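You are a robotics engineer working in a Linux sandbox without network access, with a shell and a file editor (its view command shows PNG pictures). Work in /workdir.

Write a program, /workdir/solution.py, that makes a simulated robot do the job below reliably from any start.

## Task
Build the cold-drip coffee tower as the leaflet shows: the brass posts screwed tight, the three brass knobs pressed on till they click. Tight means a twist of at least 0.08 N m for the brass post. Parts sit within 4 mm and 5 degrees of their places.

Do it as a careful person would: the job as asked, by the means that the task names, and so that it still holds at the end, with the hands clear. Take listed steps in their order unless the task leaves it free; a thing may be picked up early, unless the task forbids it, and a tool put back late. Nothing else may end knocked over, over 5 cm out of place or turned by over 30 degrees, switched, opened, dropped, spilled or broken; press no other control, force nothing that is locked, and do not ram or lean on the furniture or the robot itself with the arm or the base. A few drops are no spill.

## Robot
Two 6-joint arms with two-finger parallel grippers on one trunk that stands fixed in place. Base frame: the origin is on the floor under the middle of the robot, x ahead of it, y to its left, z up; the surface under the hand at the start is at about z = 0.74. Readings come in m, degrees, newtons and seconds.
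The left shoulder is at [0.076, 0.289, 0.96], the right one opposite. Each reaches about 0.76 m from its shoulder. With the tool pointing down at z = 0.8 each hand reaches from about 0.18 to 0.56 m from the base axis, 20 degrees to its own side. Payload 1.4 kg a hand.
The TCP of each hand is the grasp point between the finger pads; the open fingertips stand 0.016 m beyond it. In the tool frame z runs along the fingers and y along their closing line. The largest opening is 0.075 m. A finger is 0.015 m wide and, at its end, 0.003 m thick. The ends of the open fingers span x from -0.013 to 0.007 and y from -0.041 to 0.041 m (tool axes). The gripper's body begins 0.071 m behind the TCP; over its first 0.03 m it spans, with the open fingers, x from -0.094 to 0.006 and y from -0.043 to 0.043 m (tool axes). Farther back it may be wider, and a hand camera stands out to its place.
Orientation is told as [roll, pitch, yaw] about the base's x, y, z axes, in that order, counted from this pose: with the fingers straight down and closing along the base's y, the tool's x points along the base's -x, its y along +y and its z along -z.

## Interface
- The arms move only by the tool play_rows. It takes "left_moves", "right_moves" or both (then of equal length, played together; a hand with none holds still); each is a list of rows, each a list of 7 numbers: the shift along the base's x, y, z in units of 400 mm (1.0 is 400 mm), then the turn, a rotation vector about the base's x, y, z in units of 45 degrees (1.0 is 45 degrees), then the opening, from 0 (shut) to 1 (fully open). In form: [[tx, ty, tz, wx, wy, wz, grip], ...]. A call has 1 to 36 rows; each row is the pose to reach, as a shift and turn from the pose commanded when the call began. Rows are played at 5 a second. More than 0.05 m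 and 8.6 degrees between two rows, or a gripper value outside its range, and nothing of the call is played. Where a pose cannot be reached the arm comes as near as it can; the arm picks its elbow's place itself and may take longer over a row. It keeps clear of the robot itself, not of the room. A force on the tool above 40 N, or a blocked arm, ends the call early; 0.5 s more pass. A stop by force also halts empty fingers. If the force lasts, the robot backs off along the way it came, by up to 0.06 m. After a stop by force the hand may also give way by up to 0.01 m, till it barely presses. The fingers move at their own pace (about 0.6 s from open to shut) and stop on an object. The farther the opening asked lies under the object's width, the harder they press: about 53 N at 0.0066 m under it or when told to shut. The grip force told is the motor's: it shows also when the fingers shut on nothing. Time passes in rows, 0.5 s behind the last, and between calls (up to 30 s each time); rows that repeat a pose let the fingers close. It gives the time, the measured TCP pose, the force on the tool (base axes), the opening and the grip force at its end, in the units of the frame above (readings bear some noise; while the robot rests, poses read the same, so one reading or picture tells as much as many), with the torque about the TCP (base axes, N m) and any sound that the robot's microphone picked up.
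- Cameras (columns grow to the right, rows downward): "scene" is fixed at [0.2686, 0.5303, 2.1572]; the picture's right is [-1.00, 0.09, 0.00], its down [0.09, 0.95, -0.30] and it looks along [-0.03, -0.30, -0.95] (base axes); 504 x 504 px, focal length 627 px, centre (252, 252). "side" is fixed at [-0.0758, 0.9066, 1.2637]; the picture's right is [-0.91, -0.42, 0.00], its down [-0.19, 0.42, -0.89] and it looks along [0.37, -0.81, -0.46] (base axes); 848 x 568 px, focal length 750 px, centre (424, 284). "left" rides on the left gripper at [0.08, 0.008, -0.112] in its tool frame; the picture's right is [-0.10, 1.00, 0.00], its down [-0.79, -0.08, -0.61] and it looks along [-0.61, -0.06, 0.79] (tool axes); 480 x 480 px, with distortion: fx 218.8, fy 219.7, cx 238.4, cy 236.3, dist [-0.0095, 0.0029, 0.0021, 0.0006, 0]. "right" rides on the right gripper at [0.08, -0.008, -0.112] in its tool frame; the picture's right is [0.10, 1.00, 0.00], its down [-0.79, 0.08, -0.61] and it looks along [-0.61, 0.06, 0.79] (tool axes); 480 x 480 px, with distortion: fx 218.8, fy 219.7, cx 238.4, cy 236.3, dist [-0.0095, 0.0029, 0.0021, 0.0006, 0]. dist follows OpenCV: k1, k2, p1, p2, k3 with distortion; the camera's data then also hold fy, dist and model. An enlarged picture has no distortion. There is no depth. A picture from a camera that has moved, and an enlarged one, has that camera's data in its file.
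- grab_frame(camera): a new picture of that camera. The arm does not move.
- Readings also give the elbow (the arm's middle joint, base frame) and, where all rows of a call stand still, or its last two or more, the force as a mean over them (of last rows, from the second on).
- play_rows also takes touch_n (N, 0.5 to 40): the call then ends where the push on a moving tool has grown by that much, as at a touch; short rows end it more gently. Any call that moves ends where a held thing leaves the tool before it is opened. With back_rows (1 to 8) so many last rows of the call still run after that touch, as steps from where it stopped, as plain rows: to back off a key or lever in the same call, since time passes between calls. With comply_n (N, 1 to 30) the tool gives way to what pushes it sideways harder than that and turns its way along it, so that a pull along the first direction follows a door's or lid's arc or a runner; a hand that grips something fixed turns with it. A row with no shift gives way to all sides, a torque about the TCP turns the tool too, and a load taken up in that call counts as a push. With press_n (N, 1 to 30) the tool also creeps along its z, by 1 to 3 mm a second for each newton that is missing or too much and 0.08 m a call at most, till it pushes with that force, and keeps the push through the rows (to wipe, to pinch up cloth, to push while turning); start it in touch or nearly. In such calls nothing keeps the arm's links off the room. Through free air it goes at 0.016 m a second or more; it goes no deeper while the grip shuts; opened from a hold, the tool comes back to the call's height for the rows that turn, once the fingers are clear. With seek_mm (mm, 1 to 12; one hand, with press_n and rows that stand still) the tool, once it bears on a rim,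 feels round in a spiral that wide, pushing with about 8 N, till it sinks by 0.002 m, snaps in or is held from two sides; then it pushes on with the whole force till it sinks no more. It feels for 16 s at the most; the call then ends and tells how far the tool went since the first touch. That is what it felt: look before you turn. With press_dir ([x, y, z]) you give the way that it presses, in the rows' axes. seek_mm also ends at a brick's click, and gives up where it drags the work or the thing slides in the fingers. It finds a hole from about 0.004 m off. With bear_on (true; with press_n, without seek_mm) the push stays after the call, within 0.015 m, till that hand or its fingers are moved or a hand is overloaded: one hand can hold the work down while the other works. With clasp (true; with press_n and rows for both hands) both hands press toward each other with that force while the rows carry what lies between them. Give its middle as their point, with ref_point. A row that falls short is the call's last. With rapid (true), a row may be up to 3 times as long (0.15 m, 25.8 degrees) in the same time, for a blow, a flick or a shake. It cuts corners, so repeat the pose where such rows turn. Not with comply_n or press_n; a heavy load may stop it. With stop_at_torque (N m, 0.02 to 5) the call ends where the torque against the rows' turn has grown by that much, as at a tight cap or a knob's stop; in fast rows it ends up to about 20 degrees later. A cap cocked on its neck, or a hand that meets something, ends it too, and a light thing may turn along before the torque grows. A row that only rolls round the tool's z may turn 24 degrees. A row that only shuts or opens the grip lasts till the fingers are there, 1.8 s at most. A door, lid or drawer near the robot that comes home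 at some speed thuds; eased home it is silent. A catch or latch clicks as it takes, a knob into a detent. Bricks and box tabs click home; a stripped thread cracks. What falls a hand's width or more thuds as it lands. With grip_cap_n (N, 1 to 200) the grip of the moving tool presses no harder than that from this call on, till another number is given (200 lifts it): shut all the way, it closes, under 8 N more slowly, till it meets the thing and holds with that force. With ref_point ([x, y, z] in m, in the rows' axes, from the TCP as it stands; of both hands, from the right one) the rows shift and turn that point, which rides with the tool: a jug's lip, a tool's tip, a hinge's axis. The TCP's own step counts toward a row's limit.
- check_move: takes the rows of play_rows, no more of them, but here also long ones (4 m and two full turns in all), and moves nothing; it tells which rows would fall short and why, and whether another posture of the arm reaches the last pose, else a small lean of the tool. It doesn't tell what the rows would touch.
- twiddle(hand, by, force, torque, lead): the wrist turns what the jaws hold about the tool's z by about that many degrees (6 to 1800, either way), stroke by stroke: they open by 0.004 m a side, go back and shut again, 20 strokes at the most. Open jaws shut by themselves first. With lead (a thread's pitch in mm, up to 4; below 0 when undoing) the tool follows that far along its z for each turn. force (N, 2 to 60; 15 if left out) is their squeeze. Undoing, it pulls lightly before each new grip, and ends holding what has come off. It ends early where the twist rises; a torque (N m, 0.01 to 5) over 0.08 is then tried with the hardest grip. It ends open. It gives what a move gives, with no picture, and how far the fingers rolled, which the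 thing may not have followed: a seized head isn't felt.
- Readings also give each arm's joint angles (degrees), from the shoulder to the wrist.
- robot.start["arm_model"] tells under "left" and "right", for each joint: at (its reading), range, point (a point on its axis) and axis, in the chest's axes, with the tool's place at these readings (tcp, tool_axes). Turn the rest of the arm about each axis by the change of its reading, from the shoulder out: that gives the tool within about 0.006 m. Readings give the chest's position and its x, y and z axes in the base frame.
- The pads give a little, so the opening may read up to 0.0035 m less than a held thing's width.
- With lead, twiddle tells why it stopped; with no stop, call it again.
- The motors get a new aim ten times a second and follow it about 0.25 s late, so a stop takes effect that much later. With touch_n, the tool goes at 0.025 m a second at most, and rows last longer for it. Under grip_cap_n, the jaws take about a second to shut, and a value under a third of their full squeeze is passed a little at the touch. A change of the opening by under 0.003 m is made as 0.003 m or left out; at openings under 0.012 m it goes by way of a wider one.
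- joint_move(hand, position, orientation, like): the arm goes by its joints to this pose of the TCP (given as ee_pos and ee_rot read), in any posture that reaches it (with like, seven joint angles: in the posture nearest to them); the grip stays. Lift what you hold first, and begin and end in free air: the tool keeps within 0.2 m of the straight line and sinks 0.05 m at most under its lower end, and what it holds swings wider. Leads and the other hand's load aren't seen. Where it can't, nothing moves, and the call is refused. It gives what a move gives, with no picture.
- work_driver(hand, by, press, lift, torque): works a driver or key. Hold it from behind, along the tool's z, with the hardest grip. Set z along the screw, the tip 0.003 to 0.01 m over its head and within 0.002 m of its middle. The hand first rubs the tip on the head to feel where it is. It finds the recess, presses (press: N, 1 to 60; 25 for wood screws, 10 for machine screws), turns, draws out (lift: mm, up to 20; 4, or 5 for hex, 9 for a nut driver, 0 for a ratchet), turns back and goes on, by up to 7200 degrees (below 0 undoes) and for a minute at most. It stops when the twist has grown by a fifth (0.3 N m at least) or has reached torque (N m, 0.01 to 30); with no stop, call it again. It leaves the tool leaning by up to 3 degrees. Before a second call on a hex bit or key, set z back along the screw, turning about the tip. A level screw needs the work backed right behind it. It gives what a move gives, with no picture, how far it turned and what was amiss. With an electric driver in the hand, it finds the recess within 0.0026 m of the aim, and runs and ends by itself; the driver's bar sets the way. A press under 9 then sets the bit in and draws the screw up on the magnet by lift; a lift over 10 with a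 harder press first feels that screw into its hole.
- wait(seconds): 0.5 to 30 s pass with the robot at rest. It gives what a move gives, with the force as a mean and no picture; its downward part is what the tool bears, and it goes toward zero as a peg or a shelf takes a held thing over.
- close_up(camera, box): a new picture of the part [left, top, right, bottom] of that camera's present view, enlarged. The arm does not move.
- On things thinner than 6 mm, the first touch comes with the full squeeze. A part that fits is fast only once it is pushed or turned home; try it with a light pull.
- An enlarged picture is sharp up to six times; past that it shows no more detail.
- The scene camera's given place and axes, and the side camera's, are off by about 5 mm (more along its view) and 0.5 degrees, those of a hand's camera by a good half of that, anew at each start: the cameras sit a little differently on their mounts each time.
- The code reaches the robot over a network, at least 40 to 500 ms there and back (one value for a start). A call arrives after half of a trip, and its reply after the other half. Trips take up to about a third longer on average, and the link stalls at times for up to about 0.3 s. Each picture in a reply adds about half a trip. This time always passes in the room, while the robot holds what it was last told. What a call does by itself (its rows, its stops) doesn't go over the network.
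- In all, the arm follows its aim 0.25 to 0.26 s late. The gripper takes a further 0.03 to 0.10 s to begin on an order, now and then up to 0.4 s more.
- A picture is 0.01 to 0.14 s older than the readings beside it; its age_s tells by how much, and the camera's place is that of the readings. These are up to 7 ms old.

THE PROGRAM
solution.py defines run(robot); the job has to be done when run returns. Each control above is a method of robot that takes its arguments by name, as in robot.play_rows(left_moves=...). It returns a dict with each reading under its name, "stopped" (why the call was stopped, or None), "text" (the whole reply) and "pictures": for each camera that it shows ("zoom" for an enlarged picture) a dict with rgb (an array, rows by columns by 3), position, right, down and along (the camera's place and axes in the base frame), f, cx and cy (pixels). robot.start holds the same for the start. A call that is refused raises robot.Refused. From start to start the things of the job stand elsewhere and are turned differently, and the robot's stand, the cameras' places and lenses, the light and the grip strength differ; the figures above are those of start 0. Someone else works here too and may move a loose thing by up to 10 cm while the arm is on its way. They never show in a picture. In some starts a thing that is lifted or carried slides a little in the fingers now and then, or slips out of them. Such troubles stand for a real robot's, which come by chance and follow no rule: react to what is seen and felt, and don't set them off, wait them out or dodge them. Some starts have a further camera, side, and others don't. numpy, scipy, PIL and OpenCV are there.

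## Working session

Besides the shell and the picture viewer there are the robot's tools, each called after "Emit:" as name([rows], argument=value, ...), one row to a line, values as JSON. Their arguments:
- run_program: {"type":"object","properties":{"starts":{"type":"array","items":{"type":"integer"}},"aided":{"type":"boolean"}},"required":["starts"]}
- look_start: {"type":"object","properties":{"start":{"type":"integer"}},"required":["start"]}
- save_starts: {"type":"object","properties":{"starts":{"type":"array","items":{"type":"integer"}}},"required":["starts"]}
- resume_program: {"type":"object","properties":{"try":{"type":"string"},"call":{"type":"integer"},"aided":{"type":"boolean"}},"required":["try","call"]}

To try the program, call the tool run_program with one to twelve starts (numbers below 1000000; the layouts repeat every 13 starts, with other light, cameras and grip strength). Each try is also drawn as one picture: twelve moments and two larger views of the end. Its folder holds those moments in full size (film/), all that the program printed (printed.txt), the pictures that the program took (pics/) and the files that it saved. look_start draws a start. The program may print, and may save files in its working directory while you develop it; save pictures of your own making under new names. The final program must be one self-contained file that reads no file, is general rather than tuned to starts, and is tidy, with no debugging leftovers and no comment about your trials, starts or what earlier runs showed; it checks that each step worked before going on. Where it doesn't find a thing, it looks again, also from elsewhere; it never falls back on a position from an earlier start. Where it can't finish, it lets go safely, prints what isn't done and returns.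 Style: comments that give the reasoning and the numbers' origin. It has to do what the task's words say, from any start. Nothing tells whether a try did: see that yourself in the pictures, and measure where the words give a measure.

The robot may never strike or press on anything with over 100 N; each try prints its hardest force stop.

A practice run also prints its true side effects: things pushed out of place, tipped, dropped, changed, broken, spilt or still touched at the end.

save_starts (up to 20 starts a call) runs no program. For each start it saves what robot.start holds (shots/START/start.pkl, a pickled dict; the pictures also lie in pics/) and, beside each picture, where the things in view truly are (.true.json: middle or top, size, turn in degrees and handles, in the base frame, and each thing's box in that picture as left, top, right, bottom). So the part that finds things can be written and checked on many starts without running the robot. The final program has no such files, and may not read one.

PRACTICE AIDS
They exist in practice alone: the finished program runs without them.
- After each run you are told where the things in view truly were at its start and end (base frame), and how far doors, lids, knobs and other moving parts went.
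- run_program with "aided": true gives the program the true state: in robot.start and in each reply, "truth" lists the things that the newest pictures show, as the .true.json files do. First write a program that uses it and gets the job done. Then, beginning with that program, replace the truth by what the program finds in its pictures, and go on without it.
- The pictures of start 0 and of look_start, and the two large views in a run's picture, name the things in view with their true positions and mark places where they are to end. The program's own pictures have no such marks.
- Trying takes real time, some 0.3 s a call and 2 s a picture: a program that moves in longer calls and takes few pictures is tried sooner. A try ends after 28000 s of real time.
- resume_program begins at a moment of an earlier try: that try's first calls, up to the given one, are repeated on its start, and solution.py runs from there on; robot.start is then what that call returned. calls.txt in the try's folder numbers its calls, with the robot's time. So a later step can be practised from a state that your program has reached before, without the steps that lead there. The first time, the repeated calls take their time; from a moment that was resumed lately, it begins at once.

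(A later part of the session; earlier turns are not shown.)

```bash
cd /workdir; cut -c1-140 runs/011_start4/log.txt | sed -n '1,72p'; cat runs/009_start1/printed.txt | cut -c1-150 | tail -42
```

```text
A          [1.  1.5 1.5 1.5 1.5 1.5] [0.51 1.05 0.92 1.2  0.98 1.11] lag [0.49 0.45 0.58 0.3  0.52 0.39]
  wait     [1.  1.5 1.5 1.5 1.5 1.5] [0.52 1.08 0.9  1.25 0.98 1.02] lag [0.48 0.42 0.6  0.25 0.52 0.48]
B          [0. 0. 0. 0. 0. 0.] [0.16 0.67 0.81 0.37 0.31 0.01] lag [-0.16 -0.67 -0.81 -0.37 -0.31 -0.01]
  wait     [0. 0. 0. 0. 0. 0.] [0.13 0.67 0.81 0.37 0.32 0.  ] lag [-0.13 -0.67 -0.81 -0.37 -0.32 -0.  ]
A          [1.  1.5 1.5 1.5 1.5 1.5] [0.73 0.63 1.36 1.26 1.22 1.2 ] lag [0.27 0.87 0.14 0.24 0.28 0.3 ]
  wait     [1.  1.5 1.5 1.5 1.5 1.5] [0.75 0.65 1.37 1.25 1.21 1.21] lag [0.25 0.85 0.13 0.25 0.29 0.29]
B          [0. 0. 0. 0. 0. 0.] [0.29 0.61 0.6  0.61 0.4  0.01] lag [-0.29 -0.61 -0.6  -0.61 -0.4  -0.01]
  wait     [0. 0. 0. 0. 0. 0.] [0.08 0.63 0.5  0.6  0.4  0.01] lag [-0.08 -0.63 -0.5  -0.6  -0.4  -0.01]
A          [1.  1.5 1.5 1.5 1.5 1.5] [0.53 0.63 1.38 1.27 1.07 0.92] lag [0.47 0.87 0.12 0.23 0.43 0.58]
  wait     [1.  1.5 1.5 1.5 1.5 1.5] [0.53 0.63 1.4  1.29 1.07 1.02] lag [0.47 0.87 0.1  0.21 0.43 0.48]
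B          [0. 0. 0. 0. 0. 0.] [0.19 0.46 0.41 0.89 0.49 0.21] lag [-0.19 -0.46 -0.41 -0.89 -0.49 -0.21]
  wait     [0. 0. 0. 0. 0. 0.] [0.19 0.38 0.4  0.85 0.49 0.21] lag [-0.19 -0.38 -0.4  -0.85 -0.49 -0.21]
A3         [1.  1.5 1.5 1.5 1.5 1.5] [0.78 0.56 1.11 1.48 1.2  1.21] lag [0.22 0.94 0.39 0.02 0.3  0.29]
B3         [0. 0. 0. 0. 0. 0.] [0.48 0.39 0.76 0.69 0.5  0.41] lag [-0.48 -0.39 -0.76 -0.69 -0.5  -0.41]
A3         [1.  1.5 1.5 1.5 1.5 1.5] [0.85 0.82 1.08 1.29 1.22 1.51] lag [ 0.15  0.68  0.42  0.21  0.28 -0.01]
B3         [0. 0. 0. 0. 0. 0.] [0.43 0.54 0.86 0.25 0.53 0.3 ] lag [-0.43 -0.54 -0.86 -0.25 -0.53 -0.3 ]
A3         [1.  1.5 1.5 1.5 1.5 1.5] [0.76 0.64 1.44 0.93 1.11 1.11] lag [0.24 0.86 0.06 0.57 0.39 0.39]
B3         [0. 0. 0. 0. 0. 0.] [0.14 0.63 0.82 0.21 0.42 0.31] lag [-0.14 -0.63 -0.82 -0.21 -0.42 -0.31]
J1 1       [0.15 0.   0.   0.   0.   0.  ] [0.16 0.63 0.7  0.19 0.31 0.11] lag [-0.01 -0.63 -0.7  -0.19 -0.31 -0.11]
J1 2       [0.3 0.  0.  0.  0.  0. ] [0.3  0.62 0.69 0.19 0.29 0.11] lag [ 0.   -0.62 -0.69 -0.19 -0.29 -0.11]
J1 3       [0.45 0.   0.   0.   0.   0.  ] [0.38 0.62 0.68 0.18 0.3  0.11] lag [ 0.07 -0.62 -0.68 -0.18 -0.3  -0.11]
J1 4       [0.6 0.  0.  0.  0.  0. ] [0.47 0.51 0.7  0.2  0.3  0.11] lag [ 0.13 -0.51 -0.7  -0.2  -0.3  -0.11]
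J1 5       [0.75 0.   0.   0.   0.   0.  ] [0.51 0.54 0.65 0.23 0.28 0.11] lag [ 0.24 -0.54 -0.65 -0.23 -0.28 -0.11]
J1 6       [0.9 0.  0.  0.  0.  0. ] [0.53 0.53 0.54 0.23 0.33 0.1 ] lag [ 0.37 -0.53 -0.54 -0.23 -0.33 -0.1 ]
J1 7       [1.05 0.   0.   0.   0.   0.  ] [0.75 0.51 0.51 0.22 0.31 0.11] lag [ 0.3  -0.51 -0.51 -0.22 -0.31 -0.11]
J1 8       [1.2 0.  0.  0.  0.  0. ] [0.93 0.46 0.41 0.18 0.22 0.1 ] lag [ 0.27 -0.46 -0.41 -0.18 -0.22 -0.1 ]
J1 9       [1.35 0.   0.   0.   0.   0.  ] [1.09 0.49 0.39 0.22 0.19 0.11] lag [ 0.26 -0.49 -0.39 -0.22 -0.19 -0.11]
J1 10      [1.5 0.  0.  0.  0.  0. ] [1.08 0.45 0.41 0.19 0.1  0.11] lag [ 0.42 -0.45 -0.41 -0.19 -0.1  -0.11]
J1 11      [1.65 0.   0.   0.   0.   0.  ] [1.31 0.5  0.38 0.2  0.18 0.11] lag [ 0.34 -0.5  -0.38 -0.2  -0.18 -0.11]
J1 12      [1.8 0.  0.  0.  0.  0. ] [1.51 0.46 0.39 0.16 0.18 0.11] lag [ 0.29 -0.46 -0.39 -0.16 -0.18 -0.11]
back       [0. 0. 0. 0. 0. 0.] [0.36 0.16 0.4  0.17 0.11 0.01] lag [-0.36 -0.16 -0.4  -0.17 -0.11 -0.01]
J2 1       [0.   0.15 0.   0.   0.   0.  ] [0.31 0.22 0.38 0.08 0.08 0.01] lag [-0.31 -0.07 -0.38 -0.08 -0.08 -0.01]
J2 2       [0.  0.3 0.  0.  0.  0. ] [0.31 0.2  0.4  0.02 0.18 0.02] lag [-0.31  0.1  -0.4  -0.02 -0.18 -0.02]
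J2 3       [0.   0.45 0.   0.   0.   0.  ] [0.38 0.2  0.4  0.02 0.2  0.01] lag [-0.38  0.25 -0.4  -0.02 -0.2  -0.01]
J2 4       [0.  0.6 0.  0.  0.  0. ] [0.4  0.22 0.42 0.02 0.19 0.01] lag [-0.4   0.38 -0.42 -0.02 -0.19 -0.01]
J2 5       [0.   0.75 0.   0.   0.   0.  ] [0.31 0.24 0.42 0.   0.18 0.02] lag [-0.31  0.51 -0.42 -0.   -0.18 -0.02]
J2 6       [0.  0.9 0.  0.  0.  0. ] [ 0.31  0.25  0.4  -0.02  0.18  0.01] lag [-0.31  0.65 -0.4   0.02 -0.18 -0.01]
J2 7       [0.   1.05 0.   0.   0.   0.  ] [ 0.25  0.66  0.38 -0.05  0.11  0.01] lag [-0.25  0.39 -0.38  0.05 -0.11 -0.01]
J2 8       [0.  1.2 0.  0.  0.  0. ] [ 0.25  0.65  0.38 -0.04  0.11  0.01] lag [-0.25  0.55 -0.38  0.04 -0.11 -0.01]
J2 9       [0.   1.35 0.   0.   0.   0.  ] [ 0.26  0.65  0.37 -0.04  0.11  0.01] lag [-0.26  0.7  -0.37  0.04 -0.11 -0.01]
J2 10      [0.  1.5 0.  0.  0.  0. ] [ 0.24  1.06  0.39 -0.04  0.12  0.  ] lag [-0.24  0.44 -0.39  0.04 -0.12 -0.  ]
J2 11      [0.   1.65 0.   0.   0.   0.  ] [ 0.24  1.06  0.39 -0.04  0.12  0.  ] lag [-0.24  0.59 -0.39  0.04 -0.12 -0.  ]
J2 12      [0.  1.8 0.  0.  0.  0. ] [ 0.21  1.24  0.36 -0.05  0.08  0.01] lag [-0.21  0.56 -0.36  0.05 -0.08 -0.01]
back       [0. 0. 0. 0. 0. 0.] [0.06 0.48 0.28 0.01 0.01 0.01] lag [-0.06 -0.48 -0.28 -0.01 -0.01 -0.01]
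J3 1       [0.   0.   0.15 0.   0.   0.  ] [ 0.12  0.25  0.32 -0.01  0.13  0.  ] lag [-0.12 -0.25 -0.17  0.01 -0.13 -0.  ]
J3 2       [0.  0.  0.3 0.  0.  0. ] [ 0.15  0.26  0.31 -0.02  0.11  0.01] lag [-0.15 -0.26 -0.01  0.02 -0.11 -0.01]
J3 3       [0.   0.   0.45 0.   0.   0.  ] [0.12 0.24 0.33 0.01 0.13 0.  ] lag [-0.12 -0.24  0.12 -0.01 -0.13 -0.  ]
J3 4       [0.  0.  0.6 0.  0.  0. ] [0.17 0.26 0.34 0.01 0.11 0.01] lag [-0.17 -0.26  0.26 -0.01 -0.11 -0.01]
J3 5       [0.   0.   0.75 0.   0.   0.  ] [ 0.25  0.24  0.58 -0.03  0.11  0.01] lag [-0.25 -0.24  0.17  0.03 -0.11 -0.01]
J3 6       [0.  0.  0.9 0.  0.  0. ] [ 0.15  0.26  0.82 -0.01  0.11  0.01] lag [-0.15 -0.26  0.08  0.01 -0.11 -0.01]
J3 7       [0.   0.   1.05 0.   0.   0.  ] [0.19 0.26 0.94 0.   0.09 0.01] lag [-0.19 -0.26  0.11 -0.   -0.09 -0.01]
J3 8       [0.  0.  1.2 0.  0.  0. ] [0.18 0.24 1.03 0.01 0.1  0.01] lag [-0.18 -0.24  0.17 -0.01 -0.1  -0.01]
J3 9       [0.   0.   1.35 0.   0.   0.  ] [ 0.26  0.25  1.28 -0.04  0.11  0.11] lag [-0.26 -0.25  0.07  0.04 -0.11 -0.11]
J3 10      [0.  0.  1.5 0.  0.  0. ] [ 0.24  0.25  1.28 -0.04  0.12  0.  ] lag [-0.24 -0.25  0.22  0.04 -0.12 -0.  ]
J3 11      [0.   0.   1.65 0.   0.   0.  ] [ 0.27  0.21  1.47 -0.01  0.11  0.11] lag [-0.27 -0.21  0.18  0.01 -0.11 -0.11]
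J3 12      [0.  0.  1.8 0.  0.  0. ] [ 0.18  0.22  1.49 -0.01  0.1   0.01] lag [-0.18 -0.22  0.31  0.01 -0.1  -0.01]
back       [0. 0. 0. 0. 0. 0.] [0.35 0.23 0.4  0.1  0.12 0.01] lag [-0.35 -0.23 -0.4  -0.1  -0.12 -0.01]
J4 1       [0.   0.   0.   0.15 0.   0.  ] [0.34 0.24 0.39 0.08 0.12 0.01] lag [-0.34 -0.24 -0.39  0.07 -0.12 -0.01]
J4 2       [0.  0.  0.  0.3 0.  0. ] [0.25 0.23 0.35 0.15 0.11 0.01] lag [-0.25 -0.23 -0.35  0.15 -0.11 -0.01]
J4 3       [0.   0.   0.   0.45 0.   0.  ] [0.29 0.22 0.35 0.16 0.09 0.01] lag [-0.29 -0.22 -0.35  0.29 -0.09 -0.01]
J4 4       [0.  0.  0.  0.6 0.  0. ] [0.15 0.19 0.38 0.4  0.11 0.01] lag [-0.15 -0.19 -0.38  0.2  -0.11 -0.01]
J4 5       [0.   0.   0.   0.75 0.   0.  ] [0.19 0.19 0.38 0.4  0.09 0.01] lag [-0.19 -0.19 -0.38  0.35 -0.09 -0.01]
J4 6       [0.  0.  0.  0.9 0.  0. ] [0.2  0.25 0.3  0.78 0.08 0.01] lag [-0.2  -0.25 -0.3   0.12 -0.08 -0.01]
J4 7       [0.   0.   0.   1.05 0.   0.  ] [0.2  0.2  0.38 0.7  0.08 0.01] lag [-0.2  -0.2  -0.38  0.35 -0.08 -0.01]
J4 8       [0.  0.  0.  1.2 0.  0. ] [0.25 0.18 0.37 0.7  0.12 0.01] lag [-0.25 -0.18 -0.37  0.5  -0.12 -0.01]
J4 9       [0.   0.   0.   1.35 0.   0.  ] [0.26 0.22 0.32 0.82 0.11 0.01] lag [-0.26 -0.22 -0.32  0.53 -0.11 -0.01]
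J4 10      [0.  0.  0.  1.5 0.  0. ] [0.33 0.17 0.35 0.81 0.12 0.1 ] lag [-0.33 -0.17 -0.35  0.69 -0.12 -0.1 ]
J4 11      [0.   0.   0.   1.65 0.   0.  ] [0.33 0.17 0.35 0.81 0.12 0.  ] lag [-0.33 -0.17 -0.35  0.84 -0.12 -0.  ]
J4 12      [0.  0.  0.  1.8 0.  0. ] [0.32 0.24 0.3  1.38 0.08 0.02] lag [-0.32 -0.24 -0.3   0.42 -0.08 -0.02]
back       [0. 0. 0. 0. 0. 0.] [0.15 0.22 0.31 0.31 0.12 0.01] lag [-0.15 -0.22 -0.31 -0.31 -0.12 -0.01]
dither 1.0 [ 0.27 -0.46 -0.92 -0.97  0.63  0.83] [ 0.26 -0.12 -0.66 -1.    0.61  0.61] lag [ 0.02 -0.34 -0.26  0.04  0.02  0.22]
dither 1.0 [ 0.21  0.46  0.09  0.87  0.63 -0.99] [ 0.36  0.37  0.59  0.66  0.81 -0.69] lag [-0.15  0.09 -0.51  0.21 -0.18 -0.3 ]
4 [ 0.28  1.24 -9.36] -69.6 [ 1.9 -0.8 -0.2] [-0.13  0.01  0.07]  
    ([0.386, 0.109, 0.817], 121.0, 0) ([0.403, 0.067, 0.754], 21.0, 0)
5 [ -2.89   1.92 -11.29] 3.6 [-5.7  3.   0.6] [-0.04 -0.13  0.07]  
5 [ -1.17   2.96 -10.71] -32.9 [ 6.  -4.8  0.4] [0.06 0.02 0.05]  
5 [  0.29   3.52 -11.1 ] -69.4 [ 2.6 -1.9  1.1] [-0.11 -0.06  0.03]  
    ([0.387, 0.109, 0.816], 12.0, 0) ([0.403, 0.067, 0.754], 21.0, 0)
6 [ -0.24   1.48 -10.41] 3.6 [0.9 0.6 1.2] [ 0.   -0.02  0.04]  
6 [ 0.49  1.66 -9.86] -33.1 [ 6.6 -5.   1. ] [0.08 0.23 0.07]  
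6 [  0.99   2.1  -10.14] -69.4 [ 3.8 -3.4  1.2] [-0.17 -0.01  0.12]  
    ([0.387, 0.109, 0.816], -97.0, 0) ([0.403, 0.067, 0.754], 21.0, 0)
7 [-1.09  1.97 -9.88] 3.8 [-6.2  3.7  1.3] [ 0.01 -0.02  0.03]  
7 [-0.22  2.54 -9.18] -33.1 [ 4.4 -2.1  1.4] [-0.01 -0.03  0.03]  
7 [ 0.69  2.75 -9.35] -69.6 [ 5.9 -4.7  0. ] [0.02 0.03 0.05]  
    ([0.387, 0.109, 0.816], 154.0, 0) ([0.403, 0.067, 0.754], 21.0, 0)
8 [ -1.01   1.56 -10.58] 3.7 [-8.1  3.2 -0.1] [ 0.04 -0.25  0.05]  
8 [-0.06  2.4  -9.86] -33.0 [ 2.4 -1.4 -0.2] [-0.04  0.07  0.03]  
8 [ 0.94  2.84 -9.95] -69.8 [ 5.3 -2.7  1.9] [0.07 0.24 0.06]  
    ([0.387, 0.109, 0.815], 45.0, 0) ([0.403, 0.067, 0.755], 21.0, 0)
9 [ -1.24   2.01 -10.89] 3.5 [-7.9  3.3  0. ] [-0.14 -0.25  0.04]  
9 [ -0.24   2.14 -10.26] -32.8 [ 4.1 -2.3  1.3] [-0.06  0.06  0.06]  
9 [  0.86   2.68 -10.36] -69.6 [ 4.1 -2.7  1.4] [-0.05  0.    0.08]  
    ([0.387, 0.109, 0.815], -65.0, 0) ([0.403, 0.067, 0.754], 21.0, 0)
10 [ -0.88   2.53 -11.13] 3.9 [-4.6  1.9  0. ] [0.1  0.03 0.03]  
10 [  0.12   2.19 -10.58] -32.7 [ 4.9 -3.7  0. ] [ 0.01 -0.02  0.09]  
10 [  0.94   2.87 -10.66] -69.5 [ 4.  -1.5  0.7] [-0.25 -0.12  0.07]  
    ([0.387, 0.109, 0.815], -175.0, 0) ([0.403, 0.067, 0.754], 21.0, 0)
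11 [ -2.8    2.42 -12.1 ] 4.0 [-6.9  3.4  0.6] [-0.03 -0.02  0.03]  
11 [ -1.47   4.21 -11.54] -32.8 [ 2.2 -2.3  1.1] [0.11 0.05 0.08]  
11 [  0.35   4.83 -11.38] -69.4 [ 4.2 -1.4  1.7] [-0.22 -0.02  0.07]  
    ([0.387, 0.11, 0.815], 76.0, 0) ([0.403, 0.068, 0.754], 21.0, 0)
12 [ -2.55   2.45 -11.8 ] 3.9 [-5.7  2.5  0.8] [ 0.04 -0.01  0.07]  
12 [ -1.67   4.07 -11.48] -32.9 [0.4 0.5 1.3] [-0.04  0.11  0.08]  
12 [  0.73   4.78 -11.48] -69.3 [ 4.7 -2.3  1.9] [-0.24  0.05  0.06]  
    ([0.387, 0.11, 0.814], -34.0, 0) ([0.403, 0.068, 0.754], 21.0, 0)
13 [ -0.26   1.98 -11.15] 3.7 [-5.3  2.8 -0.1] [0.15 0.02 0.09]  
13 [  1.22   1.84 -10.5 ] -31.1 [ 5.7 -4.5  1.2] [0.15 0.11 0.29]  
13 [  1.8    4.11 -10.73] -68.0 [ 3.  -1.7  1.5] [-0.12 -0.01  0.26]  
    ([0.388, 0.11, 0.814], -96.0, 0) ([0.404, 0.067, 0.754], 20.0, 0)
14 [  0.48   2.44 -11.27] 5.4 [-5.4  3.5  1.1] [ 0.04 -0.04  0.36]  
14 [  1.58   4.44 -10.61] -31.1 [ 5.1 -3.1  1. ] [-0.12  0.12  0.37]  
14 [ 12.93   3.26 -10.24] -68.1 [4.1 0.5 0.5] [0.01 0.13 0.3 ]  
    ([0.4, 0.106, 0.815], -109.0, 2) ([0.407, 0.06, 0.756], 6.0, 2)
```

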